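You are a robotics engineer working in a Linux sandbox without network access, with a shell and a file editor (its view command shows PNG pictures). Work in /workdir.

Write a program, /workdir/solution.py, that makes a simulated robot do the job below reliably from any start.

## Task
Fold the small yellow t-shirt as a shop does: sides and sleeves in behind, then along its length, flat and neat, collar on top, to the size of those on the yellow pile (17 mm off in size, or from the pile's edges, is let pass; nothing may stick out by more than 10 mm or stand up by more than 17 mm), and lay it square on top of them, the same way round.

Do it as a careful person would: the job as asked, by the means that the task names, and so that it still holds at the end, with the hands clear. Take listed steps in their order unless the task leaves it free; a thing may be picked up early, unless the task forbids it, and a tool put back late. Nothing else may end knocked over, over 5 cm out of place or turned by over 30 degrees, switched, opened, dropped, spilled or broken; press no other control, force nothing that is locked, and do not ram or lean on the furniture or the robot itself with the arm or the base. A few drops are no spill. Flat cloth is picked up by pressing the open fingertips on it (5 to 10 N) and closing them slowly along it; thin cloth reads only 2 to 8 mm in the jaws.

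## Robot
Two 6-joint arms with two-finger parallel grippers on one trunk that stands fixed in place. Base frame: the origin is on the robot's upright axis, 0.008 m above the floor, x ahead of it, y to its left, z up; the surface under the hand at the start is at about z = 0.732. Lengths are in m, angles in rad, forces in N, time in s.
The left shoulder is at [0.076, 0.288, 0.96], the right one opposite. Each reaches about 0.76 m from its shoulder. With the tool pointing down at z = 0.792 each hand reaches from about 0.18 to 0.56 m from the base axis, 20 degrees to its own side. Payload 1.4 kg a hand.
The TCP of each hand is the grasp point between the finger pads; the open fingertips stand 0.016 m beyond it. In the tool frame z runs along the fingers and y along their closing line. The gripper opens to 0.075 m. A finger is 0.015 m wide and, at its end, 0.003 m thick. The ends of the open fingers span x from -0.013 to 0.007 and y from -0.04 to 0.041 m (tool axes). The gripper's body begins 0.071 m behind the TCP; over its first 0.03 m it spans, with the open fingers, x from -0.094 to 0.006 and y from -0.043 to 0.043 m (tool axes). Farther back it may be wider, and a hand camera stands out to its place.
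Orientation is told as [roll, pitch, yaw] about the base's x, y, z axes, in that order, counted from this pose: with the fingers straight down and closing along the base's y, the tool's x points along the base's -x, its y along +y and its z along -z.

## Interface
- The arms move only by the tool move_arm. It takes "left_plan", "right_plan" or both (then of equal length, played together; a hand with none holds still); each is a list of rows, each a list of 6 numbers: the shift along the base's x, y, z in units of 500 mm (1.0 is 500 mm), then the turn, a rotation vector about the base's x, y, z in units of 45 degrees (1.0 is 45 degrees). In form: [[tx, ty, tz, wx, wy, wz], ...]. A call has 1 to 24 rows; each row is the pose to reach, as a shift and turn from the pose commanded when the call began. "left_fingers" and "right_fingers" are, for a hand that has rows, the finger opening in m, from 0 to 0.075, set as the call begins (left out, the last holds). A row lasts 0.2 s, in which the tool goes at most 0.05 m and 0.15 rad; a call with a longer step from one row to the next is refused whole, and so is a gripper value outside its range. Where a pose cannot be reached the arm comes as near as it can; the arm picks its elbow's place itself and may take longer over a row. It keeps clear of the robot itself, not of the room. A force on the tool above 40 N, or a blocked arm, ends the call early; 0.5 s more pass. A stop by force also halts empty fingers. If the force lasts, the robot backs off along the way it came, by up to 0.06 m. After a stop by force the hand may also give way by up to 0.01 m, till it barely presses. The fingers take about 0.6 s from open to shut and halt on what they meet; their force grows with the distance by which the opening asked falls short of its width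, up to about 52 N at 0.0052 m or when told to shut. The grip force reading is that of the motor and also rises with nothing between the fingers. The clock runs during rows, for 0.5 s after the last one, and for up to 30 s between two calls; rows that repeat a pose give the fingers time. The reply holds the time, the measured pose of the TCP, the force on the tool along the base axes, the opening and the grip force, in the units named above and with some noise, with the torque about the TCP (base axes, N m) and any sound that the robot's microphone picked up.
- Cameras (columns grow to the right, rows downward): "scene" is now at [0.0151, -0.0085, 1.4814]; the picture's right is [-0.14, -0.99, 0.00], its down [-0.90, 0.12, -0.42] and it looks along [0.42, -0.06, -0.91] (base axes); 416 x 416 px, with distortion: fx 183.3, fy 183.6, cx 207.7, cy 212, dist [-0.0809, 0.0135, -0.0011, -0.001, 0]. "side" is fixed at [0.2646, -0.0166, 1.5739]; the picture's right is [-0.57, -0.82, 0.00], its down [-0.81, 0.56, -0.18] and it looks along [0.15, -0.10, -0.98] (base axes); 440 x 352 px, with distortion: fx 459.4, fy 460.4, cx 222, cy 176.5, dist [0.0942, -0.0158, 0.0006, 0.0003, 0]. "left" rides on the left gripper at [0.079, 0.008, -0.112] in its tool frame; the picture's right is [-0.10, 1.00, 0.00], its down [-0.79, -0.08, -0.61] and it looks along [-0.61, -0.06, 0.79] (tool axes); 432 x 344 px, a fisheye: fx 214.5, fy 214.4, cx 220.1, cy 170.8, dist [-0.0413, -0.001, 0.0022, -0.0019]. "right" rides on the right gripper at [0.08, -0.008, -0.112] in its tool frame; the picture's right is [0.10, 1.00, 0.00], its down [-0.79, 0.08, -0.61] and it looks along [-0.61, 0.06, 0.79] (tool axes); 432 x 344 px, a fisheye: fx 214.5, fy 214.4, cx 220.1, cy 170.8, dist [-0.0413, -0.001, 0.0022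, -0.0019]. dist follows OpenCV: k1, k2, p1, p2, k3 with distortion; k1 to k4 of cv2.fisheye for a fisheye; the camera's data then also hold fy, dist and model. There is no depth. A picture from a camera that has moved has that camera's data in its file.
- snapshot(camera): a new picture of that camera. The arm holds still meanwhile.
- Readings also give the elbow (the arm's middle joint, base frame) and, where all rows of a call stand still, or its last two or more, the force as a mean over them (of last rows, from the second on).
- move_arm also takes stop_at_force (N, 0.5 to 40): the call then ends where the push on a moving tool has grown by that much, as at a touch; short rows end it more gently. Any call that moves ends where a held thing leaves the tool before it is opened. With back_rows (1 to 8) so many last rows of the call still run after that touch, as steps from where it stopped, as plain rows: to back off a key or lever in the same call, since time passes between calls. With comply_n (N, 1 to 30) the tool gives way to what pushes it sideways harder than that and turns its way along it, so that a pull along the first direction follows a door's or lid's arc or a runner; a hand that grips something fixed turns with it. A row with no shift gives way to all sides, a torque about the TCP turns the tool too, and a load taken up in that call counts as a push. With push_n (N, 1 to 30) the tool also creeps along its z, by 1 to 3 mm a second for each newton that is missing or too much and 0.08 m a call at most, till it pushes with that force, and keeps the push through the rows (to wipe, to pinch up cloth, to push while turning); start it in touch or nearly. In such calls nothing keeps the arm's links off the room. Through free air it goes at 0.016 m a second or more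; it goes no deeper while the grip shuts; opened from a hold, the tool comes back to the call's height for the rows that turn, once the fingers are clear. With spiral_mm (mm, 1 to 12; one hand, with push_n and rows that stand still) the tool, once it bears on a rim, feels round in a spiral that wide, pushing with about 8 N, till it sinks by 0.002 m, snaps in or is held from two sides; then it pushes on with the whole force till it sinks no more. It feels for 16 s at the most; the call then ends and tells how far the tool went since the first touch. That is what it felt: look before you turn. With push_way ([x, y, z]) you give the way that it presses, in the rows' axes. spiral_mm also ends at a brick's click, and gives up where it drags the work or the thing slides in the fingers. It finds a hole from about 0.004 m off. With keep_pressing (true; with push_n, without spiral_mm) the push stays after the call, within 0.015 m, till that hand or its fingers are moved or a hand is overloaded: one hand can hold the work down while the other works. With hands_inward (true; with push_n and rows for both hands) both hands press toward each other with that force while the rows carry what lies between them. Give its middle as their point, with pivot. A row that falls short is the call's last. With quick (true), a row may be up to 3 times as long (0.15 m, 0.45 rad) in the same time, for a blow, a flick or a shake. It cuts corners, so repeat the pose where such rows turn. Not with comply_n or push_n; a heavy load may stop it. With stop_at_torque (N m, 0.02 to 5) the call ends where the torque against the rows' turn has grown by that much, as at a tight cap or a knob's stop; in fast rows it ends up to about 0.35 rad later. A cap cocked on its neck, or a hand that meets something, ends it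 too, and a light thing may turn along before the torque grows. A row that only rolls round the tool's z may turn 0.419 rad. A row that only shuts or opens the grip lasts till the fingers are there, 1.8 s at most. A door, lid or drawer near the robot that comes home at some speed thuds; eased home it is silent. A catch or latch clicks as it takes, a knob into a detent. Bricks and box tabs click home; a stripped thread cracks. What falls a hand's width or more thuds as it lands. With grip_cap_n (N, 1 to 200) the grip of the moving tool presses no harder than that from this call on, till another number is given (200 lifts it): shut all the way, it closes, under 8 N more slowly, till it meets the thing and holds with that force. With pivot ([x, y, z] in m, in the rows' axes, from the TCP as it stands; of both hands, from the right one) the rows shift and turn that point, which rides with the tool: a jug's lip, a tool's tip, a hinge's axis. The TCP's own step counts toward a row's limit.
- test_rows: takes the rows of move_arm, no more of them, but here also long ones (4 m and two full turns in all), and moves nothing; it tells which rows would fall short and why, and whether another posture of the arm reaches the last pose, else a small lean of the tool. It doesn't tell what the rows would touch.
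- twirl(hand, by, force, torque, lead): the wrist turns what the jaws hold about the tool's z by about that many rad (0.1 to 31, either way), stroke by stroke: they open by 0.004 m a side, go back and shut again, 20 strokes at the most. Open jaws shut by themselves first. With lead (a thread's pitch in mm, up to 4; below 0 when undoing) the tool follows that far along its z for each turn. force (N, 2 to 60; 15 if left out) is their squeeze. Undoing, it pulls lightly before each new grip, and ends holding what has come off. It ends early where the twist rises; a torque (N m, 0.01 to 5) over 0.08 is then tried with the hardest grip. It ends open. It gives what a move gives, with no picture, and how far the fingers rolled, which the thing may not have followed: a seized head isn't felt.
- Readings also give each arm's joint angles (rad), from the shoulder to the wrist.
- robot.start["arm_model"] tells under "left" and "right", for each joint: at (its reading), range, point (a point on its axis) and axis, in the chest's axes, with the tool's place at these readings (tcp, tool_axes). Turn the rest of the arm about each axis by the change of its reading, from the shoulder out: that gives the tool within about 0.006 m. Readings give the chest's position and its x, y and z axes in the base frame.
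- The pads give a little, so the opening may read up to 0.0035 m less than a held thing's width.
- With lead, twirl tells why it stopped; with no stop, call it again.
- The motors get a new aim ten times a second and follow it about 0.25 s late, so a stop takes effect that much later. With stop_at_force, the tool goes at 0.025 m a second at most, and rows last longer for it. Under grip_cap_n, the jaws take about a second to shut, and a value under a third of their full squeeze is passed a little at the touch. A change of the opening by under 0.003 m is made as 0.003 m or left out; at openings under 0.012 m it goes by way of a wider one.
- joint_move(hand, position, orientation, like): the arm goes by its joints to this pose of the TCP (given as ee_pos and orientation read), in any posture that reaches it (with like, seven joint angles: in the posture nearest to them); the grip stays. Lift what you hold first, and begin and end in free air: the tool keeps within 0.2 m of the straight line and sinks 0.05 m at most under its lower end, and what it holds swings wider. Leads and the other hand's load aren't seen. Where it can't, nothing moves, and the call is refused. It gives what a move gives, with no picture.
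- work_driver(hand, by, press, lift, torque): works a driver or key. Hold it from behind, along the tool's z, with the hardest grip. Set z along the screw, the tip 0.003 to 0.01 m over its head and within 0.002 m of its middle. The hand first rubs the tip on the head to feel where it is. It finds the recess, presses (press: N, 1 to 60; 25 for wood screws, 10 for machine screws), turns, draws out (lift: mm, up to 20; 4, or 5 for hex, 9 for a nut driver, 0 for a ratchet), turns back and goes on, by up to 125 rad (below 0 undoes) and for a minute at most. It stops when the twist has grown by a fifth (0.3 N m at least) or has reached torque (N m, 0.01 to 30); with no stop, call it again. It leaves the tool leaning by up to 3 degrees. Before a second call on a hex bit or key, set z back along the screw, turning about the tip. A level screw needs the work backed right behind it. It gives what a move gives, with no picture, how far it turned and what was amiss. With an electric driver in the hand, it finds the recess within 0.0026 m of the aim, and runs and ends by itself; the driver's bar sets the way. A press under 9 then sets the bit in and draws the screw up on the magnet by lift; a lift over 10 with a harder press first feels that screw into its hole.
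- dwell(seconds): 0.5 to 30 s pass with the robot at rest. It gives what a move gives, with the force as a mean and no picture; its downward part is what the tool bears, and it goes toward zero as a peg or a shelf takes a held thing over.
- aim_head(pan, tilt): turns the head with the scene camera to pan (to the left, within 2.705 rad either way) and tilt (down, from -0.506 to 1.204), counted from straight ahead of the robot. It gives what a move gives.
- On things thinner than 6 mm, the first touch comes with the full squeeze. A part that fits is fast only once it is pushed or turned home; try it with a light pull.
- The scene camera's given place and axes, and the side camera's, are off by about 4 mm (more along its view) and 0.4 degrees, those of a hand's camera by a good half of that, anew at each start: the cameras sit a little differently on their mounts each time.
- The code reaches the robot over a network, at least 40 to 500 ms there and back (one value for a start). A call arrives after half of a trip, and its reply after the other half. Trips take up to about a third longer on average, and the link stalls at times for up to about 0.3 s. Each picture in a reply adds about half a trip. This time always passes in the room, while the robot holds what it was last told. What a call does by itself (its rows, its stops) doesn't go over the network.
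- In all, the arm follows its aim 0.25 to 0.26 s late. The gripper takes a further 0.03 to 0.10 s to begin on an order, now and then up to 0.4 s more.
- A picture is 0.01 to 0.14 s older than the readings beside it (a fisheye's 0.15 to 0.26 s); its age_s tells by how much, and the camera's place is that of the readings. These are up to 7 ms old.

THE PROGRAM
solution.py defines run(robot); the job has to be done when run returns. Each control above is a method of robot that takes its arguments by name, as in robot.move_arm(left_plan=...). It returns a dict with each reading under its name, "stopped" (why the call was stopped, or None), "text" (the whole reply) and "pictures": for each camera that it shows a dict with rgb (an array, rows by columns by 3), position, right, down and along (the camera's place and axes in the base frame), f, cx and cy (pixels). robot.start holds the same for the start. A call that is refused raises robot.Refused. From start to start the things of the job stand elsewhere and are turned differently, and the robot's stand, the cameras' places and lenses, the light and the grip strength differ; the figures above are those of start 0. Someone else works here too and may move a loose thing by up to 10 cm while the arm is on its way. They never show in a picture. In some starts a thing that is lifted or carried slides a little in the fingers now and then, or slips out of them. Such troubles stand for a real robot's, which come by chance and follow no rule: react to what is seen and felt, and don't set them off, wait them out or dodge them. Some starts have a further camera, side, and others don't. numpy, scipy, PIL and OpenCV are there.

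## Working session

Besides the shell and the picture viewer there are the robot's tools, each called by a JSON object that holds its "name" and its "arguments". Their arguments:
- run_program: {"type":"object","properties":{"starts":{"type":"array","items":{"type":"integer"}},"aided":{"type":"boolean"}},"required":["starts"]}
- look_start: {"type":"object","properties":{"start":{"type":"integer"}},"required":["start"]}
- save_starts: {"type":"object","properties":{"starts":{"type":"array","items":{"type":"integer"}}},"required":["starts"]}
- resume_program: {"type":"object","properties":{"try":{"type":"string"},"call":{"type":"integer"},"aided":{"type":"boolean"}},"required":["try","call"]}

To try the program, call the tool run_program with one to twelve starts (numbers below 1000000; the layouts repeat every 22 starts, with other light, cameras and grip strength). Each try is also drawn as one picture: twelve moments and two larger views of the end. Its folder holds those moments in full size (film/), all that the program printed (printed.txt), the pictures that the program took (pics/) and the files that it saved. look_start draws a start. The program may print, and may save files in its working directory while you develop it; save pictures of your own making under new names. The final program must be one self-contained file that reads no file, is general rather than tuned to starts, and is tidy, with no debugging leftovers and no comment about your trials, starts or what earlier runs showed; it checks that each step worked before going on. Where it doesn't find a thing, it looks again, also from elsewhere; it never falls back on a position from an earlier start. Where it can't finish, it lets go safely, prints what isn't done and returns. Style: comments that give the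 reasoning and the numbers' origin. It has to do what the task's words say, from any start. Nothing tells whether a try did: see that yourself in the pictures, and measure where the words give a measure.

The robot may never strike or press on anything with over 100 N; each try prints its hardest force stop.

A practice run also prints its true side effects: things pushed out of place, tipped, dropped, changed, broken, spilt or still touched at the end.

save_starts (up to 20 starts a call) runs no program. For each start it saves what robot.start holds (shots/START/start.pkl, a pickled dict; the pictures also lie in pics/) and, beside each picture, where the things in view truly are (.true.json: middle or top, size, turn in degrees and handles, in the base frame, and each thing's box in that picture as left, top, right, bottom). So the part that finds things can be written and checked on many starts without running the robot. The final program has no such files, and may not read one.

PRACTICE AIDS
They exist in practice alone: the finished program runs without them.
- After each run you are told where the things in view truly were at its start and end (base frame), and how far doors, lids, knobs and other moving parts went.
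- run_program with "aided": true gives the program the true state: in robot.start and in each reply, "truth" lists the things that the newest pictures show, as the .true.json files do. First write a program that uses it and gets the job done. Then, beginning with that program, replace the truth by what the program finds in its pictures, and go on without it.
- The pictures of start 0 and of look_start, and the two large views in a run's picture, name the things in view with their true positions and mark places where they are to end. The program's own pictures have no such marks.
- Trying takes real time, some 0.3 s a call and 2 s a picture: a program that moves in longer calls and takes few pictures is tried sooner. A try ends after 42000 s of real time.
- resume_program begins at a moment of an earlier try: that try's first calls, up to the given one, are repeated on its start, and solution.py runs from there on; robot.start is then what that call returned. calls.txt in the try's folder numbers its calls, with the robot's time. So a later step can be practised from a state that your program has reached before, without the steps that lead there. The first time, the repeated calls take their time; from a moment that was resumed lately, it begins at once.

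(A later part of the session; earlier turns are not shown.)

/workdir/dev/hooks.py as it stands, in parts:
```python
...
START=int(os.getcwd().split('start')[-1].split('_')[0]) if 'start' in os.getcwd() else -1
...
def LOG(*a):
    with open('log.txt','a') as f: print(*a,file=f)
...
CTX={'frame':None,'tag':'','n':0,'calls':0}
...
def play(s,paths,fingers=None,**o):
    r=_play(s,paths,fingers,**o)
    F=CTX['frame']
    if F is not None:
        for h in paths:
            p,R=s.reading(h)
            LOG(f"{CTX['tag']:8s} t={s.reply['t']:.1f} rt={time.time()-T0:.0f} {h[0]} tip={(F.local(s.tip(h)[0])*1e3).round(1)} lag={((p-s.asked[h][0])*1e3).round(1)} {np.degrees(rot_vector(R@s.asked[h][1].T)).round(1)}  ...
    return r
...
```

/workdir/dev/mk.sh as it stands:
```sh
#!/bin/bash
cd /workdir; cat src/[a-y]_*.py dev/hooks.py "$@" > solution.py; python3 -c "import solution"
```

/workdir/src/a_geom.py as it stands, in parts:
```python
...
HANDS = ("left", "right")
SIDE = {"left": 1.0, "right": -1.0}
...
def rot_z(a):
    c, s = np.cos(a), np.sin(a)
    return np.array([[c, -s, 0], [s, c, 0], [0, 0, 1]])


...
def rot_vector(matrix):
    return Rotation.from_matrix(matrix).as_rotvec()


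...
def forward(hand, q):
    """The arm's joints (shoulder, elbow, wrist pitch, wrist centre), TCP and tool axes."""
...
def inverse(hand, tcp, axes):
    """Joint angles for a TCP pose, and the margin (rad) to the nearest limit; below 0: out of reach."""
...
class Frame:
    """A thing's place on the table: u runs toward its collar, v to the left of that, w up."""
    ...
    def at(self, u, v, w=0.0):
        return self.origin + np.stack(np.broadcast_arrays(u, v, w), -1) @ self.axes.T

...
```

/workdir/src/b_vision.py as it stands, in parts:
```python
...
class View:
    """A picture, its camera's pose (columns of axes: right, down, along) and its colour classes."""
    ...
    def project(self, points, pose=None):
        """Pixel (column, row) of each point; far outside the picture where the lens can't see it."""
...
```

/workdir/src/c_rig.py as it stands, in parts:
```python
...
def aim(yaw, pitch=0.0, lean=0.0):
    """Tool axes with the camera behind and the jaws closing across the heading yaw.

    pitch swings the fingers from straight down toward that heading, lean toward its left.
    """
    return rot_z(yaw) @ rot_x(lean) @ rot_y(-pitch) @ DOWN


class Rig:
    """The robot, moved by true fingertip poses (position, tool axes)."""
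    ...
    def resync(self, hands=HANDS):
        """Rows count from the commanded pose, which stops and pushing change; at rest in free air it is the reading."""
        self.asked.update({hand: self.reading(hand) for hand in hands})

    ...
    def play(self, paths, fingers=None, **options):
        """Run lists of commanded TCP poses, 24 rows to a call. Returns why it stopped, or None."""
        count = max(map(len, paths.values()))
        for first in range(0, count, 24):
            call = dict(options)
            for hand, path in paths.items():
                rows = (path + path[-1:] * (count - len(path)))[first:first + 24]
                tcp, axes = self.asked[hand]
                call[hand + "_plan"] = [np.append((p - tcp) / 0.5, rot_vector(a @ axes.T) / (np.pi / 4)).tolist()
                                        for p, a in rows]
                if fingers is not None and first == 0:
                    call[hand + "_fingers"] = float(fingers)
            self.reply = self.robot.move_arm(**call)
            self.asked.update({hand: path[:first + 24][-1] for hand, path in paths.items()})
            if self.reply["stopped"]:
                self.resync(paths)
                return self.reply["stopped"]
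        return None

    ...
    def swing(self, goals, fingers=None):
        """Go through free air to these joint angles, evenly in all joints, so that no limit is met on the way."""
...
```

{"name": "run_program", "arguments": {"starts": [19,41,63,85,107,129], "aided": true}}

```text
start 19: the program crashed; ended at 97 s after 64 calls; force stops 0; side effects: none; picture: runs/007_start19/film.png
truly, at the start (base frame, m): small yellow t-shirt middle [0.449, -0.004, 0.744], its own corners (two of the hem, then the upper outer ends) [[0.207, -0.155, 0.743], [0.229, 0.178, 0.744], [0.58, 0.24, 0.744], [0.546, -0.263, 0.744]], the middle of its top edge [0.651, -0.017, 0.743], 100% lying open
truly, at the end (base frame, m): small yellow t-shirt middle [0.449, 0.008, 0.747], its own corners (two of the hem, then the upper outer ends) [[0.224, -0.02, 0.757], [0.229, 0.157, 0.743], [0.582, 0.22, 0.743], [0.498, -0.033, 0.777]], the middle of its top edge [0.648, -0.039, 0.743], 77% lying open
Traceback (most recent call last):
  File "solution.py", line 598, in run
    side_fold(rig,F,-1,P); side_fold(rig,F,1,P,False)
    ~~~~~~~~~^^^^^^^^^^^^
  File "solution.py", line 592, in side_fold
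    tag('park'); rig.park(); rig.look(); rig.look('side')
                 ~~~~~~~~^^
  File "solution.py", line 487, in park
    self.swing({hand: PARK[hand] for hand in hands})
    ~~~~~~~~~~^^^^^^^^^^^^^^^^^^^^^^^^^^^^^^^^^^^^^^
  File "solution.py", line 479, in swing
    stopped = self.play({hand: path[1:] + path[-1:] for hand, path in paths.items()}, fingers)
  File "solution.py", line 539, in play
    r=_play(s,paths,fingers,**o)
  File "solution.py", line 440, in play
    self.reply = self.robot.move_arm(**call)
                 ~~~~~~~~~~~~~~~~~~~^^^^^^^^
Refused: row 1 steps farther than a row can; nothing moved

start 41: the program ran to its end; ended at 134 s after 84 calls; force stops 0; side effects: none; picture: runs/007_start41/film.png
truly, at the start (base frame, m): small yellow t-shirt middle [0.449, -0.004, 0.751], its own corners (two of the hem, then the upper outer ends) [[0.207, -0.155, 0.75], [0.229, 0.178, 0.751], [0.58, 0.24, 0.751], [0.546, -0.263, 0.751]], the middle of its top edge [0.651, -0.017, 0.75], 100% lying open; folded yellow t-shirt middle [0.341, -0.481, 0.78], turned -123.0 degrees; folded yellow t-shirt middle [0.351, -0.478, 0.759], turned -126.0 degrees
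truly, at the end (base frame, m): small yellow t-shirt middle [0.445, 0.023, 0.754], its own corners (two of the hem, then the upper outer ends) [[0.217, -0.005, 0.767], [0.222, 0.164, 0.75], [0.575, 0.229, 0.751], [0.572, 0.021, 0.767]], the middle of its top edge [0.643, -0.03, 0.75], 75% lying open; folded yellow t-shirt middle [0.341, -0.481, 0.78], turned -123.0 degrees; folded yellow t-shirt middle [0.351, -0.478, 0.759], turned -126.0 degrees

start 63: the program crashed; ended at 75 s after 64 calls; force stops 0; side effects: none; picture: runs/007_start63/film.png
truly, at the start (base frame, m): small yellow t-shirt middle [0.449, -0.004, 0.745], its own corners (two of the hem, then the upper outer ends) [[0.207, -0.155, 0.744], [0.229, 0.178, 0.745], [0.58, 0.24, 0.745], [0.546, -0.263, 0.745]], the middle of its top edge [0.651, -0.017, 0.744], 100% lying open; folded yellow t-shirt middle [0.341, -0.481, 0.774], turned -123.0 degrees; folded yellow t-shirt middle [0.351, -0.478, 0.752], turned -126.0 degrees
truly, at the end (base frame, m): small yellow t-shirt middle [0.446, 0.008, 0.748], its own corners (two of the hem, then the upper outer ends) [[0.212, -0.043, 0.758], [0.235, 0.171, 0.744], [0.589, 0.221, 0.744], [0.516, -0.092, 0.788]], the middle of its top edge [0.641, -0.041, 0.744], 80% lying open; folded yellow t-shirt middle [0.341, -0.481, 0.774], turned -123.0 degrees; folded yellow t-shirt middle [0.351, -0.478, 0.752], turned -126.0 degrees
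Traceback (most recent call last):
  File "solution.py", line 598, in run
    side_fold(rig,F,-1,P); side_fold(rig,F,1,P,False)
    ~~~~~~~~~^^^^^^^^^^^^
  File "solution.py", line 592, in side_fold
    tag('park'); rig.park(); rig.look(); rig.look('side')
                 ~~~~~~~~^^
  File "solution.py", line 487, in park
    self.swing({hand: PARK[hand] for hand in hands})
    ~~~~~~~~~~^^^^^^^^^^^^^^^^^^^^^^^^^^^^^^^^^^^^^^
  File "solution.py", line 479, in swing
    stopped = self.play({hand: path[1:] + path[-1:] for hand, path in paths.items()}, fingers)
  File "solution.py", line 539, in play
    r=_play(s,paths,fingers,**o)
  File "solution.py", line 440, in play
    self.reply = self.robot.move_arm(**call)
                 ~~~~~~~~~~~~~~~~~~~^^^^^^^^
Refused: row 1 steps farther than a row can; nothing moved

start 85: the program ran to its end; ended at 119 s after 83 calls; force stops 1, the hardest at 44 N; side effects: none; picture: runs/007_start85/film.png
truly, at the start (base frame, m): small yellow t-shirt middle [0.449, -0.004, 0.741], its own corners (two of the hem, then the upper outer ends) [[0.207, -0.155, 0.741], [0.229, 0.178, 0.741], [0.58, 0.24, 0.742], [0.546, -0.263, 0.742]], the middle of its top edge [0.651, -0.017, 0.741], 100% lying open; folded yellow t-shirt middle [0.341, -0.481, 0.77], turned -123.0 degrees; folded yellow t-shirt middle [0.351, -0.478, 0.749], turned -126.0 degrees
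truly, at the end (base frame, m): small yellow t-shirt middle [0.433, 0.005, 0.75], its own corners (two of the hem, then the upper outer ends) [[0.223, 0.039, 0.748], [0.225, 0.07, 0.759], [0.529, -0.085, 0.762], [0.546, -0.082, 0.75]], the middle of its top edge [0.63, 0.008, 0.741], 39% lying open

start 107: the program crashed; ended at 74 s after 64 calls; force stops 0; side effects: none; picture: runs/007_start107/film.png
truly, at the start (base frame, m): small yellow t-shirt middle [0.449, -0.004, 0.738], its own corners (two of the hem, then the upper outer ends) [[0.207, -0.155, 0.737], [0.229, 0.178, 0.737], [0.58, 0.24, 0.738], [0.546, -0.263, 0.738]], the middle of its top edge [0.651, -0.017, 0.737], 100% lying open; folded yellow t-shirt middle [0.341, -0.481, 0.766], turned -123.0 degrees; folded yellow t-shirt middle [0.351, -0.478, 0.745], turned -126.0 degrees
truly, at the end (base frame, m): small yellow t-shirt middle [0.446, 0.019, 0.74], its own corners (two of the hem, then the upper outer ends) [[0.223, -0.023, 0.751], [0.224, 0.165, 0.737], [0.575, 0.229, 0.737], [0.533, 0.04, 0.752]], the middle of its top edge [0.645, -0.029, 0.737], 78% lying open
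Traceback (most recent call last):
  File "solution.py", line 598, in run
    side_fold(rig,F,-1,P); side_fold(rig,F,1,P,False)
    ~~~~~~~~~^^^^^^^^^^^^
  File "solution.py", line 592, in side_fold
    tag('park'); rig.park(); rig.look(); rig.look('side')
                 ~~~~~~~~^^
  File "solution.py", line 487, in park
    self.swing({hand: PARK[hand] for hand in hands})
    ~~~~~~~~~~^^^^^^^^^^^^^^^^^^^^^^^^^^^^^^^^^^^^^^
  File "solution.py", line 479, in swing
    stopped = self.play({hand: path[1:] + path[-1:] for hand, path in paths.items()}, fingers)
  File "solution.py", line 539, in play
    r=_play(s,paths,fingers,**o)
  File "solution.py", line 440, in play
    self.reply = self.robot.move_arm(**call)
                 ~~~~~~~~~~~~~~~~~~~^^^^^^^^
Refused: row 1 steps farther than a row can; nothing moved

start 129: the program crashed; ended at 93 s after 65 calls; force stops 0; side effects: ww pile was pushed out of place; picture: runs/007_start129/film.png
truly, at the start (base frame, m): small yellow t-shirt middle [0.449, -0.004, 0.75], its own corners (two of the hem, then the upper outer ends) [[0.207, -0.155, 0.75], [0.229, 0.178, 0.75], [0.58, 0.24, 0.751], [0.546, -0.263, 0.75]], the middle of its top edge [0.651, -0.017, 0.75], 100% lying open; folded yellow t-shirt middle [0.341, -0.481, 0.779], turned -123.0 degrees; folded yellow t-shirt middle [0.351, -0.478, 0.758], turned -126.0 degrees
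truly, at the end (base frame, m): small yellow t-shirt middle [0.449, -0.003, 0.75], its own corners (two of the hem, then the upper outer ends) [[0.207, -0.155, 0.75], [0.229, 0.178, 0.75], [0.58, 0.24, 0.75], [0.553, -0.244, 0.749]], the middle of its top edge [0.651, -0.017, 0.75], 100% lying open; folded yellow t-shirt middle [0.453, -0.341, 0.779], turned -83.0 degrees; folded yellow t-shirt middle [0.462, -0.334, 0.758], turned -86.0 degrees
Traceback (most recent call last):
  File "solution.py", line 598, in run
    side_fold(rig,F,-1,P); side_fold(rig,F,1,P,False)
    ~~~~~~~~~^^^^^^^^^^^^
  File "solution.py", line 592, in side_fold
    tag('park'); rig.park(); rig.look(); rig.look('side')
                 ~~~~~~~~^^
  File "solution.py", line 487, in park
    self.swing({hand: PARK[hand] for hand in hands})
    ~~~~~~~~~~^^^^^^^^^^^^^^^^^^^^^^^^^^^^^^^^^^^^^^
  File "solution.py", line 479, in swing
    stopped = self.play({hand: path[1:] + path[-1:] for hand, path in paths.items()}, fingers)
  File "solution.py", line 539, in play
    r=_play(s,paths,fingers,**o)
  File "solution.py", line 440, in play
    self.reply = self.robot.move_arm(**call)
                 ~~~~~~~~~~~~~~~~~~~^^^^^^^^
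Refused: row 1 steps farther than a row can; nothing moved
```

```bash
cd /workdir; cut -c1-210 runs/007_start85/log.txt; echo; head -12 runs/007_start129/log.txt | cut -c1-250; grep -h "^cal" runs/007_*/log.txt; grep -h stopped runs/007_*/log.txt | sed 's/tip=.*m=//' | cut -c1-150
cat > dev/vw.py <<'EOF'
"""vw.py files... : montage of saved views; scene views as pictures from above in the shirt's frame"""
import sys,pickle,os
from PIL import Image,ImageDraw
exec(open('/workdir/src/a_geom.py').read()); exec(open('/workdir/src/b_vision.py').read())
ims=[]; W,H=432,344
for f in sys.argv[1:]:
    d=pickle.load(open(f,'rb')); v=View(d['pic']); v.pose=d['pose']
    if ('scene' in f or 'side' in f) and not os.environ.get('RAW'):
        F=Frame(*d['frame']); r=float(os.environ.get('R',0.0015)); u0=float(os.environ.get('U',0.22)); z=float(os.environ.get('Z',0.005))
        uv=v.project(F.at(u0-(np.arange(H)[:,None]-H/2)*r,-(np.arange(W)-W/2)*r,z)).astype(np.float32)
        im=cv2.remap(d['pic']['rgb'],uv[...,0],uv[...,1],cv2.INTER_CUBIC)
    else: im=cv2.resize(d['pic']['rgb'],(W,H))
    im=Image.fromarray(im); ImageDraw.Draw(im).text((3,3),f.split('start')[-1][:-4],fill=(255,0,255)); ims.append(im)
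c=min(int(os.environ.get('C',4)),len(ims)); M=Image.new('RGB',(W*c,H*((len(ims)+c-1)//c)))
for k,i in enumerate(ims): M.paste(i,(k%c*W,k//c*H))
s=float(os.environ.get('S',1)); M.resize((int(M.width*s),int(M.height*s)),Image.LANCZOS).save('/tmp/a.png')
EOF
python3 dev/vw.py runs/007_start85/v0[2-9]* runs/007_start85/v1[0134567]* runs/007_start41/v13*
```

```text
cal 0.29852788655080364 19 [0.22246861 0.01187377 0.73414996] -0.06504979341312844 60.1 41.00630784034729
   truth [[-5, -168, 7], [-4, 166, 7], [342, 251, 8], [341, -253, 8], [430, -1, 7]] top 14
left [np.float64(0.08), np.float64(0.48), np.float64(0.82), np.float64(1.1), np.float64(0.95)]
right [np.float64(1.25), np.float64(0.9), np.float64(0.51), np.float64(0.16), np.float64(0.05)]
over     t=67.7 rt=45 l tip=[  33.1 -155.4   88.6] lag=[-0.1 -6.6  0.4] [-1.9 -0.6  0.1] F=[-2.8, 3.9, -0.8] gap=39.9 gf=0.0 m=0.02 
over     t=67.7 rt=45 r tip=[ 308.6 -225.8   89.9] lag=[ 1.3  0.2 -0.1] [0.1 0.2 0.1] F=[-4.0, 0.0, 0.5] gap=39.9 gf=0.2 m=1.01 
over     t=69.3 rt=48 l tip=[  34.3 -153.8   11.4] lag=[-0.7 -0.7  1. ] [-0.1  0.1  0.2] F=[-4.5, 8.2, 0.9] gap=39.9 gf=0.1 m=0.07 
over     t=69.3 rt=48 r tip=[ 309.2 -225.7   12. ] lag=[1.9 0.2 1.6] [0.1 0.2 0.1] F=[-2.7, 0.0, 1.1] gap=39.9 gf=0.0 m=1.25 
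press    t=71.2 rt=58 l tip=[  33.4 -154.4    3.7] lag=[-1.7 -1.4 -6.7] [-0.4  0.3  0.2] F=[2.3, -3.0, 8.9] gap=39.9 gf=0.1 m=0.08 
press    t=71.2 rt=58 r tip=[ 308.3 -225.7    4.7] lag=[ 1.1  0.3 -5.6] [0.1 0.4 0.1] F=[-4.7, -0.4, 8.3] gap=39.9 gf=0.1 m=1.26 
shut     t=74.1 rt=91 l tip=[  32.9 -156.     2.8] lag=[-2.2 -2.8 -7.5] [-0.8  0.7  0.1] F=[3.1, -7.3, 9.3] gap=2.1 gf=54.8 m=0.08 
shut     t=74.1 rt=91 r tip=[ 312.6 -226.7    3.4] lag=[ 5.  -0.9 -7.1] [-0.3 -1.   0.1] F=[-1.0, -0.6, 8.3] gap=2.7 gf=55.0 m=1.25 
lift     t=76.2 rt=111 l tip=[  35.  -146.4   15. ] lag=[ 0.1  3.2 -6.4] [ 1.  -0.3  0.2] F=[2.0, -4.7, -0.5] gap=2.1 gf=54.8 m=0.21 
lift     t=76.2 rt=111 r tip=[ 303.3 -217.9   34.1] lag=[-3.6  1.8 -5. ] [ 0.5  1.  -0.2] F=[-1.6, -1.2, -1.6] gap=2.7 gf=54.8 m=1.11 
mid      t=78.5 rt=131 l tip=[ 37.1 -92.4  53.6] lag=[ 2.   0.4 -1.4] [ 0.2 -0.4  0.1] F=[1.8, -5.6, -0.3] gap=2.1 gf=55.3 m=0.82 
mid      t=78.5 rt=131 r tip=[307.  -93.3 115.6] lag=[-0.5 -0.4  2.1] [ 0.2 -0.4 -0.3] F=[-5.6, -4.2, -1.4] gap=2.5 gf=54.9 m=0.53 
end      t=81.7 rt=161 l tip=[ 37.3 -33.8  14.7] lag=[ 2.1 -1.   0.7] [ 0.  -0.5  0.1] F=[0.2, -0.1, 3.0] gap=2.1 gf=54.8 m=0.95 
end      t=81.7 rt=161 r tip=[306.8  39.7  15.4] lag=[-0.6 -0.4  1.4] [ 0.4 -0.1 -0.1] F=[-7.1, -6.9, 1.7] gap=2.5 gf=55.4 m=0.06 
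open     t=83.5 rt=175 l tip=[ 37.6 -33.7  13.7] lag=[ 2.4 -0.8 -0.3] [-0.2 -0.5 -0. ] F=[0.4, -0.7, 0.4] gap=25.2 gf=0.0 m=0.95 
open     t=83.5 rt=175 r tip=[308.3  40.   15.6] lag=[ 0.9 -0.2  1.6] [ 0.2 -0.1  0.1] F=[-3.6, -4.3, 0.5] gap=24.6 gf=0.0 m=0.05 
away     t=84.5 rt=181 l tip=[ 36.2 -23.4  15.1] lag=[ -0.6 -17.2 -68.3] [-0.2 -0.3  0.1] F=[2.0, -3.7, -3.8] gap=25.2 gf=0.1 m=0.92 
away     t=84.5 rt=181 r tip=[307.1  41.7  16.4] lag=[ 10.9 -19.9 -68. ] [0.1 0.  0.3] F=[-5.0, -5.8, 1.3] gap=24.6 gf=0.2 m=0.05 
park     t=92.3 rt=200 l tip=[-68.6 512.2 159.7] lag=[  0.6 -18.2 -66.8] [ 0.2 -0.6 -0.3] F=[-0.5, 1.6, -1.6] gap=25.2 gf=0.1 m=0.52 
park     t=92.3 rt=200 r tip=[ -74.9 -624.8  155.8] lag=[ 10.6 -20.4 -67.8] [-0.   0.1  0.1] F=[-0.7, 1.6, -0.7] gap=24.6 gf=0.1 m=0.48 
   truth [[3, -20, 22], [-12, 151, 7], [335, 241, 7], [347, -103, 19], [422, -10, 7]] top 35
left [np.float64(1.27), np.float64(0.95), np.float64(0.54), np.float64(0.28), np.float64(0.22)]
right [np.float64(-0.22), np.float64(0.21), np.float64(0.7), np.float64(1.02), np.float64(1.02)]
over     t=100.0 rt=205 l tip=[307.4 207.3  22.9] lag=[ -1.1 -19.8 -66.9] [ 0.1 -0.4 -0.5] F=[-2.9, -0.1, 0.4] gap=40.1 gf=0.0 m=1.27 
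over     t=100.0 rt=205 r tip=[ 32.4 101.5  14.7] lag=[  8.7 -21.4 -67.9] [0.2 0.1 0.1] F=[-0.8, -0.8, 1.2] gap=39.5 gf=0.0 m=0.27 
over     t=101.5 rt=213 l tip=[339.2 209.8   8.4] lag=[0. 0. 0.] [0. 0. 0.] F=[-2.5, 0.4, 10.3] gap=39.9 gf=0.1 m=1.25 stopped in row 4 (left hand): the force on the tool passed its limit at 44 N (the readings 
over     t=101.5 rt=213 r tip=[26.5 95.7  7.3] lag=[0. 0. 0.] [0. 0. 0.] F=[3.3, 4.6, 7.5] gap=39.3 gf=0.0 m=0.06 stopped in row 4 (left hand): the force on the tool passed its limit at 44 N (the readings are f
press    t=103.4 rt=227 l tip=[339.3 209.7   8.5] lag=[ 0.1 -0.1  0.1] [0. 0. 0.] F=[-2.3, 0.6, 9.9] gap=39.9 gf=0.1 m=1.25 
press    t=103.4 rt=227 r tip=[26.6 95.6  7.1] lag=[ 0.1 -0.1 -0.2] [-0.  -0.1 -0.1] F=[2.3, 1.9, 7.5] gap=39.3 gf=0.0 m=0.07 
shut     t=105.7 rt=246 l tip=[338.2 211.2   5.4] lag=[-0.8  1.3 -3. ] [0.1 0.4 0.4] F=[-3.0, 0.6, 10.1] gap=3.8 gf=55.2 m=1.25 
shut     t=105.7 rt=246 r tip=[ 27.8 101.4   3.5] lag=[ 1.4  5.4 -3.8] [ 1.  -0.6 -0.3] F=[-0.9, -2.7, 7.6] gap=2.9 gf=55.4 m=0.06 
lift     t=107.2 rt=259 l tip=[303.7 215.4  20.9] lag=[ -3.7  -3.9 -18.4] [-1.1  0.5  0.5] F=[0.5, -0.4, -3.0] gap=3.8 gf=55.2 m=1.22 
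lift     t=107.2 rt=259 r tip=[ 34.9 129.2   8.4] lag=[ -1.3 -20.1 -12.7] [-2.2  1.1  0.4] F=[-0.7, -1.5, 1.3] gap=2.9 gf=55.7 m=0.00 
mid      t=109.7 rt=277 l tip=[307.4  91.7 116.9] lag=[-0.1 -1.2  3.5] [-0.3 -0.4  0. ] F=[-3.2, 1.9, 0.7] gap=3.6 gf=55.1 m=0.54 
mid      t=109.7 rt=277 r tip=[35.9 94.6 52.8] lag=[ 0.9  1.7 -2.1] [-0.2 -0.4 -0.2] F=[4.0, 7.6, -0.9] gap=2.7 gf=55.3 m=0.70 
end      t=112.4 rt=299 l tip=[309.7 -40.3  18.5] lag=[ 2.2 -0.2  4.5] [-0.  -0.6  0.1] F=[-2.8, 2.7, 1.8] gap=3.6 gf=54.8 m=0.22 
end      t=112.4 rt=299 r tip=[35.8 36.4 14.1] lag=[0.9 3.2 0. ] [ 0.5 -0.5 -0.3] F=[-0.4, 1.0, 3.2] gap=2.7 gf=54.8 m=1.02 
open     t=113.7 rt=309 l tip=[309.4 -40.4  18.2] lag=[ 1.9 -0.3  4.2] [ 0.  -0.7  0.1] F=[-2.4, 4.1, 2.3] gap=24.6 gf=0.0 m=0.22 
open     t=113.7 rt=309 r tip=[35.2 35.9 12.9] lag=[ 0.2  2.8 -1.2] [ 0.5 -0.6 -0.3] F=[-0.5, -1.1, 1.7] gap=24.8 gf=0.1 m=1.01 
away     t=115.4 rt=320 l tip=[293.8 -60.3  68.8] lag=[ -0.5   0.7 -15.2] [ 0.6 -0.1 -0.6] F=[-4.2, 4.7, -0.7] gap=24.6 gf=0.1 m=0.10 
away     t=115.4 rt=320 r tip=[36.6 12.3 53. ] lag=[  1.7   4.5 -30.8] [ 0.  -0.2 -0.6] F=[-0.6, 0.0, -2.0] gap=24.8 gf=0.0 m=0.97 
park     t=118.2 rt=326 l tip=[264.6 -29.2  81.6] lag=[ 296.1 -600.6 -140.5] [ 32.  -18.5 -92.6] F=[5.1, -6.8, -0.6] gap=24.6 gf=0.0 m=0.31 
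park     t=118.2 rt=326 r tip=[-5.6 -3.7 69.7] lag=[ 122.9  574.7 -163.8] [ 17.6 -14.8  71.9] F=[1.4, 1.8, -0.9] gap=24.8 gf=0.0 m=0.76 
   truth [[-1, 27, 14], [-1, 58, 25], [312, -77, 28], [329, -73, 16], [407, 23, 7]] top 47

cal 0.31535623165918875 19 [0.22210939 0.01236425 0.74384473] -0.06545694852162598 62.9 42.978503704071045
   truth [[-4, -168, 6], [-4, 166, 6], [342, 251, 7], [341, -254, 6], [430, -1, 6]] top 13
left [np.float64(-0.25), np.float64(0.21), np.float64(0.65), np.float64(1.0), np.float64(0.94)]
right [np.float64(1.2), np.float64(0.93), np.float64(0.37), np.float64(-0.11), np.float64(-0.3)]
over     t=68.7 rt=46 l tip=[189.3 185.8 162.6] lag=[198.6 310.3  75. ] [-5.7  0.7 27.1] F=[7.2, -2.5, 0.7] gap=30.3 gf=0.1 m=0.16 
over     t=68.7 rt=46 r tip=[ 227.3 -466.4  130.3] lag=[-104.4 -216.1   43.8] [ -0.5  10.7 -19.8] F=[2.9, -0.2, 0.2] gap=30.1 gf=0.0 m=0.82 
over     t=70.2 rt=47 l tip=[203.3 152.3  92.9] lag=[196.6 310.4  74.3] [-5.7  0.4 26.9] F=[-6.1, 2.9, 0.1] gap=30.3 gf=0.0 m=0.34 
over     t=70.2 rt=47 r tip=[ 225.8 -465.1   54.6] lag=[-106.  -215.4   46.4] [ -0.6  10.5 -19.9] F=[-3.7, 2.4, 0.7] gap=30.1 gf=0.1 m=1.11 
press    t=72.2 rt=49 l tip=[203.5 152.4  78.4] lag=[196.8 310.4  59.8] [-5.8  0.4 26.9] F=[0.3, -0.2, 1.2] gap=30.3 gf=0.0 m=0.39 
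press    t=72.2 rt=49 r tip=[ 226.  -464.4   41.8] lag=[-105.8 -214.9   33.6] [ -0.6  10.4 -19.8] F=[-1.4, 0.7, 2.8] gap=30.1 gf=0.0 m=1.10 
shut     t=74.8 rt=54 l tip=[203.4 152.1  67.3] lag=[196.7 309.9  48.7] [-5.8  0.4 26.9] F=[1.1, 0.1, 0.1] gap=0.0 gf=39.3 m=0.42 
shut     t=74.8 rt=54 r tip=[ 226.  -465.1   38. ] lag=[-105.8 -215.6   29.8] [ -0.8  10.4 -19.8] F=[-1.7, 0.4, 6.5] gap=0.0 gf=41.1 m=1.09 
cal 0.29972599165066666 19 [0.22115955 0.01029374 0.72971475] -0.06558342507712583 53.5 38.3640570640564
cal 0.31535623165918875 19 [0.22210939 0.01236425 0.74384473] -0.06545694852162598 62.9 42.978503704071045
cal 0.29062453194061344 19 [0.22099777 0.01038322 0.73715933] -0.06551656472603702 68.7 46.364872217178345
cal 0.3259940145744875 19 [0.22117874 0.0100322  0.74479657] -0.06708004985702323 60.2 41.63464379310608
cal 0.3238077674666111 19 [0.22137422 0.01042212 0.7374081 ] -0.06507755194943589 54.3 38.92600965499878
cal 0.29852788655080364 19 [0.22246861 0.01187377 0.73414996] -0.06504979341312844 60.1 41.00630784034729
over     t=101.5 rt=213 l 1.25 stopped in row 4 (left hand): the force on the tool passed its limit at 44 N (the readings are from after the stop); th
over     t=101.5 rt=213 r 0.06 stopped in row 4 (left hand): the force on the tool passed its limit at 44 N (the readings are from after the stop); th
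```

View /tmp/a.png

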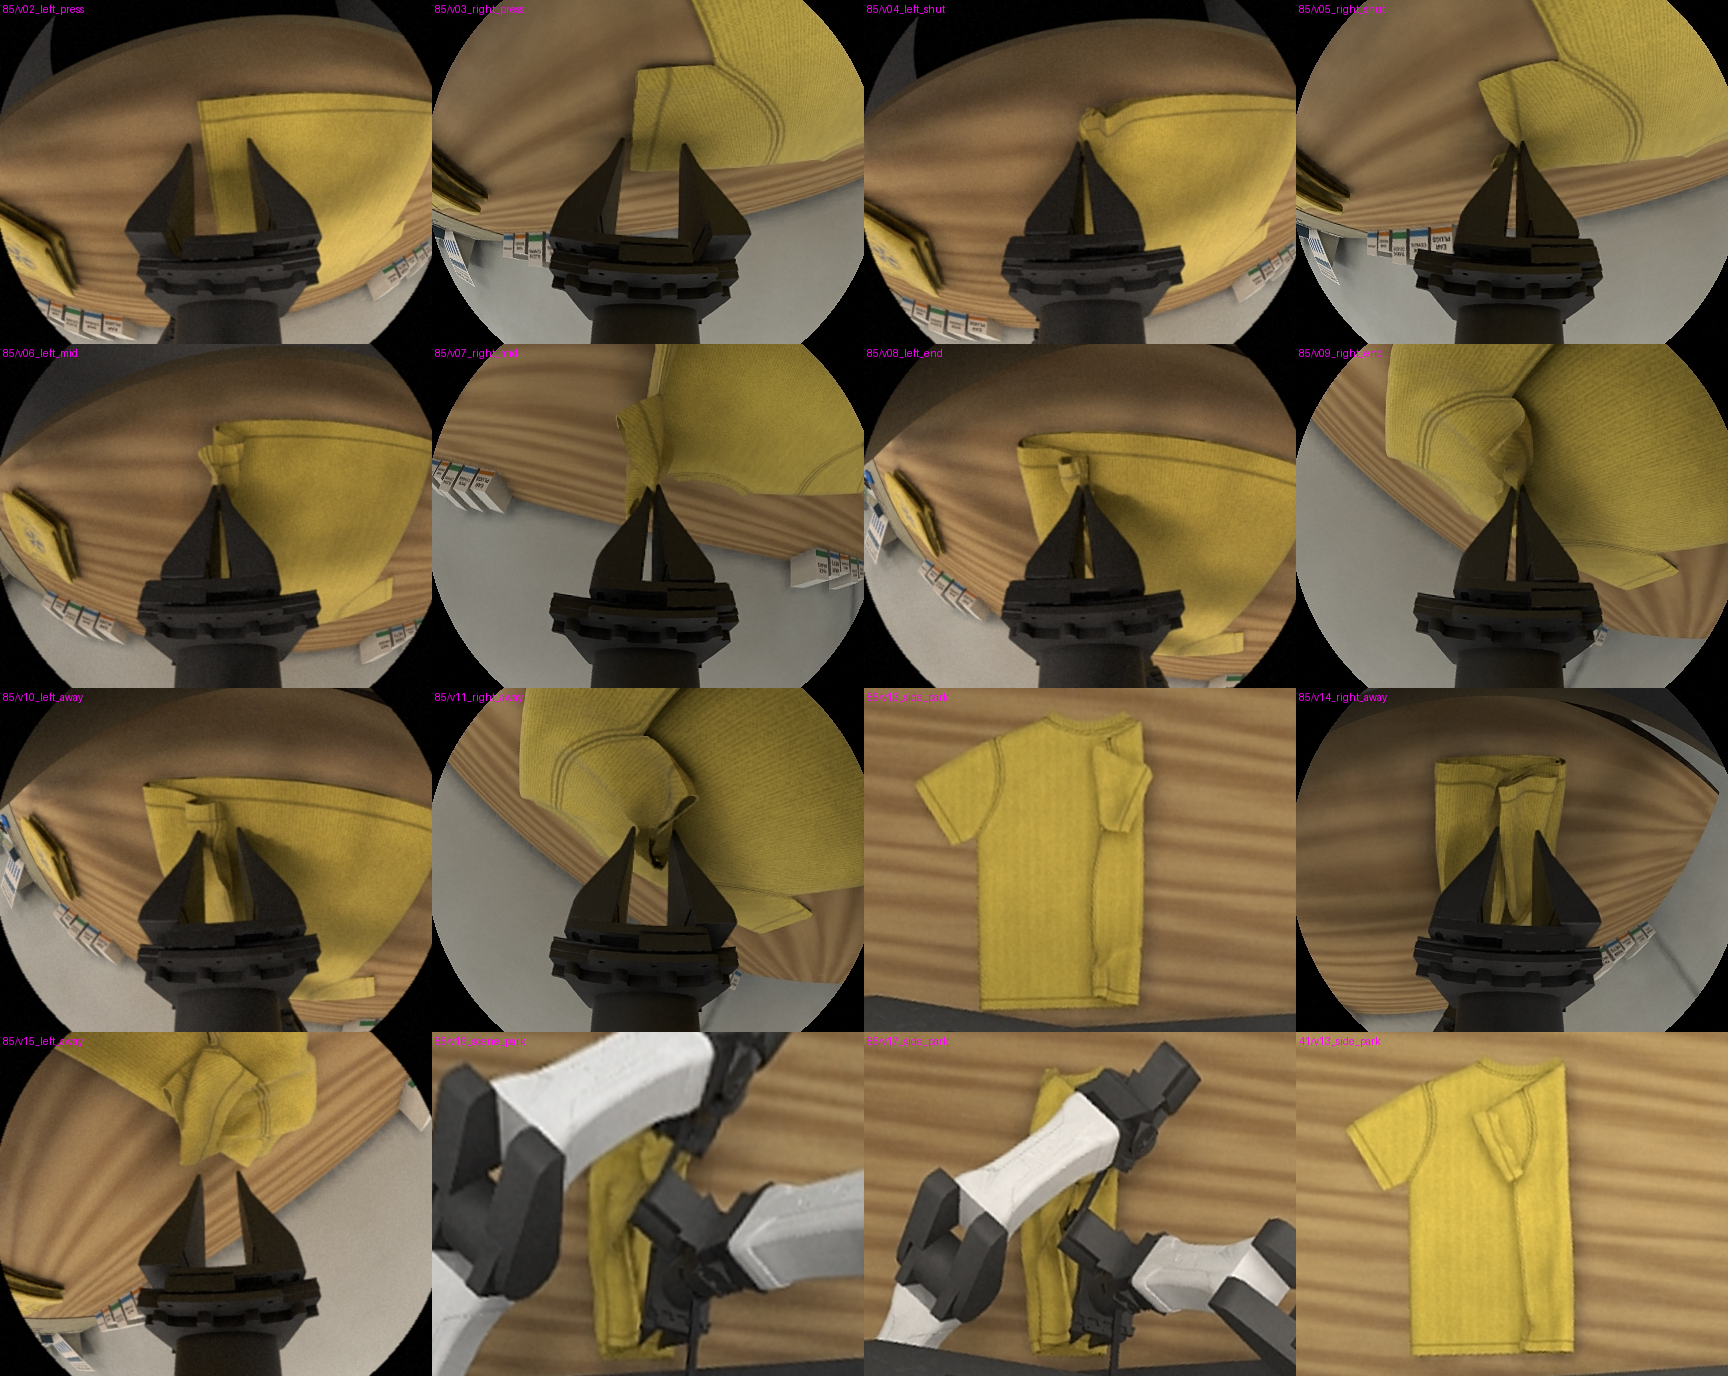

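```bash
cd /workdir && grep -n -E " (6[2-9]|70)\.[0-9] s" runs/007_start129/calls.txt; cut -c1-150 runs/007_start41/log.txt | sed -n '17,32p'; cat > solution.py <<'EOF'
def run(robot):
    print({k:v for k,v in robot.start.items() if k not in ('pictures','text','arm_model','truth') and 'chest' not in k})
EOF
```

```text
42:42 62.9 s move_arm
43:43 63.6 s snapshot
44:44 67.5 s move_arm
45:45 68.7 s move_arm
46:46 70.2 s move_arm
end      t=85.7 rt=220 l tip=[ 37.  -40.6  27. ] lag=[ 1.9 -2.3 13.1] [-0.1 -0.3  0.4] F=[1.3, -3.3, -0.2] gap=3.0 gf=7.3 m=0.79 
end      t=85.7 rt=220 r tip=[310.4  26.2  54.2] lag=[-0.3 -9.6 40.2] [-0.5  0.1 -2.7] F=[-8.9, -6.0, 0.1] gap=3.3 gf=20.6 m=0.21 
open     t=88.0 rt=236 l tip=[ 36.7 -41.1  27. ] lag=[ 1.5 -2.8 13.2] [-0.2 -0.3  0.1] F=[1.4, -0.5, -1.0] gap=25.1 gf=0.1 m=0.79 
open     t=88.0 rt=236 r tip=[310.5  25.9  54.3] lag=[-0.2 -9.9 40.3] [-0.5  0.1 -2.8] F=[-0.7, 0.0, 0.2] gap=25.1 gf=0.2 m=0.21 
away     t=89.7 rt=244 l tip=[ 35.7 -17.5  64.7] lag=[  0.1  -5.1 -19.1] [-0.1 -0.2  0.2] F=[-0.5, -0.3, -2.0] gap=25.1 gf=0.0 m=0.71 
away     t=89.7 rt=244 r tip=[297.3  44.  101. ] lag=[ -0.4 -13.1  17. ] [-0.3  0.6 -2.1] F=[0.8, 1.2, -2.7] gap=25.1 gf=0.1 m=0.08 
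park     t=97.5 rt=248 l tip=[-69.9 525.7 195.4] lag=[ -0.   -5.3 -20.3] [ 0.5 -0.4 -0. ] F=[1.0, 2.3, 0.5] gap=25.1 gf=0.1 m=0.33 
park     t=97.5 rt=248 r tip=[ -85.8 -619.4  236.9] lag=[  0.7 -12.1  22.7] [-0.2  1.1 -2.2] F=[0.7, -2.7, -1.4] gap=25.1 gf=0.0 m=0.14 
   truth [[-3, -15, 22], [-10, 154, 5], [338, 242, 6], [349, 34, 22], [424, -12, 5]] top 31
left [np.float64(1.08), np.float64(0.91), np.float64(0.63), np.float64(0.37), np.float64(0.31)]
right [np.float64(0.1), np.float64(0.21), np.float64(0.44), np.float64(0.59), np.float64(0.71)]
over     t=103.3 rt=252 l tip=[164.4 378.7 122.8] lag=[-132.6  172.    31.5] [-5.5  9.3 14.9] F=[-1.7, -0.8, -1.6] gap=30.0 gf=0.2 m=0.80 
over     t=103.3 rt=252 r tip=[  72.6 -309.2  181.4] lag=[   2.6 -452.8   87.4] [  0.3  -0.8 -35.6] F=[2.0, 0.1, 0.1] gap=30.4 gf=0.0 m=0.37 
over     t=105.0 rt=253 l tip=[164.3 377.5  41.2] lag=[-132.8  171.9   32. ] [-5.5  9.1 14.9] F=[0.0, -0.8, 1.7] gap=30.0 gf=0.0 m=1.01 
over     t=105.0 rt=253 r tip=[  74.1 -304.7  101.8] lag=[   2.8 -454.4   88.6] [  0.3  -0.9 -35.6] F=[-1.3, 1.0, 0.6] gap=30.4 gf=0.1 m=0.71 
press    t=107.0 rt=254 l tip=[165.  377.   27.4] lag=[-132.1  171.4   18.2] [-5.6  9.1 15. ] F=[-0.2, -0.4, 1.7] gap=30.0 gf=0.0 m=0.99 
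```

{"name": "resume_program", "arguments": {"try": "runs/007_start129", "call": 44}}

```text
start 129: the program ran to its end; ended at 68 s after 0 calls; force stops 0; side effects: none; picture: runs/008_start129/film.png
truly, at the start (base frame, m): small yellow t-shirt middle [0.449, -0.004, 0.75], its own corners (two of the hem, then the upper outer ends) [[0.207, -0.155, 0.75], [0.229, 0.178, 0.75], [0.58, 0.24, 0.751], [0.546, -0.263, 0.75]], the middle of its top edge [0.651, -0.017, 0.75], 100% lying open; folded yellow t-shirt middle [0.341, -0.481, 0.779], turned -123.0 degrees; folded yellow t-shirt middle [0.351, -0.478, 0.758], turned -126.0 degrees
truly, at the end (base frame, m): small yellow t-shirt middle [0.449, -0.004, 0.75], its own corners (two of the hem, then the upper outer ends) [[0.207, -0.155, 0.75], [0.229, 0.178, 0.75], [0.58, 0.24, 0.751], [0.546, -0.263, 0.75]], the middle of its top edge [0.651, -0.017, 0.75], 100% lying open; folded yellow t-shirt middle [0.341, -0.481, 0.779], turned -123.0 degrees; folded yellow t-shirt middle [0.351, -0.478, 0.758], turned -126.0 degrees; ear plug box middle [0.745, -0.526, 0.778], turned -96.0 degrees; shoe cover box middle [0.734, -0.6, 0.785], turned -100.0 degrees; sleeve cover box middle [0.723, -0.675, 0.793], turned -98.0 degrees; name badge box middle [0.713, -0.749, 0.778], turned -96.0 degrees
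{'stopped': None, 't': 67.5, 'left_ee_pos': [0.4638, 0.1956, 0.9329], 'left_orientation': [0.071, 0.004, 0.405], 'left_ft_force': [4.3, -0.2, 1.1], 'left_moment': [0.01, -0.18, 0.06], 'left_finger_gap': 0.0303, 'left_finger_force': 0.1, 'left_joint angles': [0.215, 0.819, 0.0, 0.862, 1.503, 1.627, 0.62], 'left_elbow': [0.268, 0.2549, 1.1398], 'left hand out of reach, approached as far as the arm can': 'row 15 (row 15: joint 4 at its end (1 is at the shoulder); short by 0.01 m and 0.017 rad)', 'right_ee_pos': [0.4019, -0.4912, 0.8954], 'right_orientation': [0.063, -0.302, -0.888], 'right_ft_force': [0.9, -0.6, 0.8], 'right_moment': [0.01, 0.04, 0.03], 'right_finger_gap': 0.0301, 'right_finger_force': 0.2, 'right_joint angles': [-0.527, 0.374, 0.0, 1.712, 0.752, 1.618, 0.344], 'right_elbow': [0.161, -0.3589, 1.2061], "left joints allow a turn about the tool's z of": [0.175, -1.396], "right joints allow a turn about the tool's z of": [1.745, -2.443], 'head pan, tilt': [-0.23, 1.004]}
```

```bash
cd /workdir && for s in 41 19 63 107; do echo $s; grep -E "^(shut|mid)" runs/007_start$s/log.txt | head -4| sed 's/rt=[0-9]* //; s/lag=.*F=/F=/'; done
python3 - <<'EOF'
c=open('src/c_rig.py').read()
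c=c.replace('''            if self.reply["stopped"]:
                self.resync(paths)
                return self.reply["stopped"]
''','''            # A row that falls short also ends the call, but is told under a name of its own.
            short = [f"{key}: {value}" for key, value in self.reply.items()
                     if key != "text" and isinstance(value, str) and "short by" in value]
            if self.reply["stopped"] or short:
                self.resync(paths)
                return self.reply["stopped"] or short[0]
''')
open('src/c_rig.py','w').write(c)
h=open('dev/hooks.py').read()
h=h.replace('''    F=CTX['frame']
    if F is not None:
        for h in paths:''','''    F=CTX['frame']
    ex={k:v for k,v in s.reply.items() if isinstance(v,str) and k not in('text','stopped')}
    if ex: LOG('   EXTRA',ex)
    if F is not None:
        for h in paths:''')
open('dev/hooks.py','w').write(h)
EOF
cat > dev/e4.py <<'EOF'
import re
def run(robot):
    rig=Rig(robot); rng=np.random.default_rng(START); out=[]
    rig.swing({'left':np.array([0.1,.3,1.6,1.1,0,0]),'right':np.array([-0.1,.3,1.6,1.1,0,0])})
    t0=time.time()
    def rnd(h,c):
        while True:
            p=c+rng.normal(0,1,3)*[0.11,0.07,0.04]; p[2]=0.78+abs(p[2]-0.78)
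            az=np.arctan2(p[1]-0.3*SIDE[h],p[0]-0.06)
            R=aim(az,rng.uniform(-0.1,0.9),rng.uniform(-0.6,0.6))@rot_z(rng.uniform(-1.8,1.8))
            if p[0]>0.2 and inverse(h,p,R)[1]>0.1: return p,R
    while time.time()-t0<200:
        c=np.array([rng.uniform(0.33,0.48),rng.uniform(-0.15,0.15),0.78])
        G={h:rnd(h,c) for h in HANDS}; call={}; Q={}
        for h in HANDS:
            q=inverse(h,*G[h])[0]; Q[h]=[q+[SIDE[h]*a,0,0,0,0,0] for a in np.linspace(0.46,0,24)]
            tcp,axes=rig.asked[h]
            call[h+'_plan']=[np.append((p-tcp)/0.5,rot_vector(a@axes.T)/(np.pi/4)).tolist() for p,a in [forward(h,x)[1:] for x in Q[h]]]
        try: r=robot.test_rows(**call)
        except robot.Refused as e: LOG(e); continue
        out.append((Q,r['text']))
    pickle.dump(out,open('col.pkl','wb'))
EOF
dev/mk.sh dev/e4.py
```

```text
41
shut     t=78.6 l tip=[  32.8 -146.7    2.4] F=[2.0, -2.9, 9.5] gap=3.0 gf=7.8 m=0.38 
shut     t=78.6 r tip=[ 313.3 -222.7    3.9] F=[-3.5, -0.6, 8.1] gap=3.3 gf=22.0 m=1.10 
mid      t=82.8 l tip=[ 35.8 -92.2  51.1] F=[2.0, -4.9, -0.4] gap=3.0 gf=7.6 m=0.60 
mid      t=82.8 r tip=[312.2 -91.2 110. ] F=[-6.4, -3.9, -1.4] gap=3.3 gf=20.4 m=0.63 
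19
shut     t=84.1 l tip=[  31.8 -146.3    2.6] F=[2.2, -1.3, 8.5] gap=3.0 gf=54.8 m=0.37 
shut     t=84.1 r tip=[ 342.5 -244.5    3.5] F=[-4.8, 0.2, 8.9] gap=2.2 gf=55.2 m=1.18 
mid      t=89.4 l tip=[ 36.2 -94.9  55.5] F=[2.5, -3.3, -1.3] gap=3.0 gf=55.0 m=0.59 
mid      t=89.4 r tip=[337.6 -92.5 130.6] F=[-7.1, -3.2, -0.6] gap=2.1 gf=54.4 m=0.36 
63
shut     t=66.9 l tip=[  41.5 -147.4    1.2] F=[2.5, -5.6, 8.9] gap=2.7 gf=55.2 m=0.15 
shut     t=66.9 r tip=[ 342.2 -246.4    4.3] F=[-2.5, -0.8, 9.3] gap=2.0 gf=54.7 m=1.22 
mid      t=70.7 l tip=[ 33.7 -91.4  55.4] F=[2.6, -4.9, -1.3] gap=2.7 gf=55.2 m=0.81 
mid      t=70.7 r tip=[336.5 -92.1 130.1] F=[-7.6, -4.6, -1.8] gap=1.8 gf=55.0 m=0.21 
107
shut     t=66.4 l tip=[  32.2 -155.1    2.8] F=[0.0, 1.1, 8.3] gap=2.2 gf=55.2 m=0.14 
shut     t=66.4 r tip=[ 320.5 -238.2    3.8] F=[-4.9, -0.3, 8.7] gap=1.9 gf=55.3 m=1.28 
mid      t=69.9 l tip=[ 35.9 -93.1  41. ] F=[0.0, -0.8, 0.4] gap=2.2 gf=54.5 m=0.90 
mid      t=69.9 r tip=[319.2 -91.9  88.6] F=[-8.6, -4.7, -0.9] gap=1.9 gf=54.8 m=0.47 
```

{"name": "run_program", "arguments": {"starts": [19,6]}}

```text
start 19: the program ran to its end; ended at 279 s after 774 calls; force stops 0; side effects: none; picture: runs/009_start19/film.png
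truly, at the start (base frame, m): small yellow t-shirt middle [0.449, -0.004, 0.744], its own corners (two of the hem, then the upper outer ends) [[0.207, -0.155, 0.743], [0.229, 0.178, 0.744], [0.58, 0.24, 0.744], [0.546, -0.263, 0.744]], the middle of its top edge [0.651, -0.017, 0.743], 100% lying open
truly, at the end (base frame, m): small yellow t-shirt middle [0.449, -0.004, 0.744], its own corners (two of the hem, then the upper outer ends) [[0.207, -0.155, 0.743], [0.229, 0.178, 0.744], [0.58, 0.24, 0.744], [0.546, -0.263, 0.744]], the middle of its top edge [0.651, -0.017, 0.743], 100% lying open; folded yellow t-shirt middle [0.341, -0.481, 0.773], turned -123.0 degrees; folded yellow t-shirt middle [0.351, -0.478, 0.752], turned -126.0 degrees; ear plug box middle [0.745, -0.526, 0.772], turned -96.0 degrees

start 6: the program ran to its end; ended at 174 s after 1136 calls; force stops 0; side effects: none; picture: runs/009_start6/film.png
truly, at the start (base frame, m): small yellow t-shirt middle [0.57, 0.146, 0.737], its own corners (two of the hem, then the upper outer ends) [[0.367, -0.055, 0.736], [0.315, 0.274, 0.737], [0.643, 0.413, 0.737], [0.722, -0.085, 0.737]], the middle of its top edge [0.77, 0.178, 0.736], 100% lying open
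truly, at the end (base frame, m): small yellow t-shirt middle [0.57, 0.146, 0.737], its own corners (two of the hem, then the upper outer ends) [[0.367, -0.055, 0.736], [0.315, 0.274, 0.737], [0.643, 0.413, 0.737], [0.722, -0.085, 0.737]], the middle of its top edge [0.77, 0.178, 0.736], 100% lying open; folded yellow t-shirt middle [0.572, -0.308, 0.766], turned -70.0 degrees; folded yellow t-shirt middle [0.581, -0.294, 0.745], turned -72.0 degrees
```

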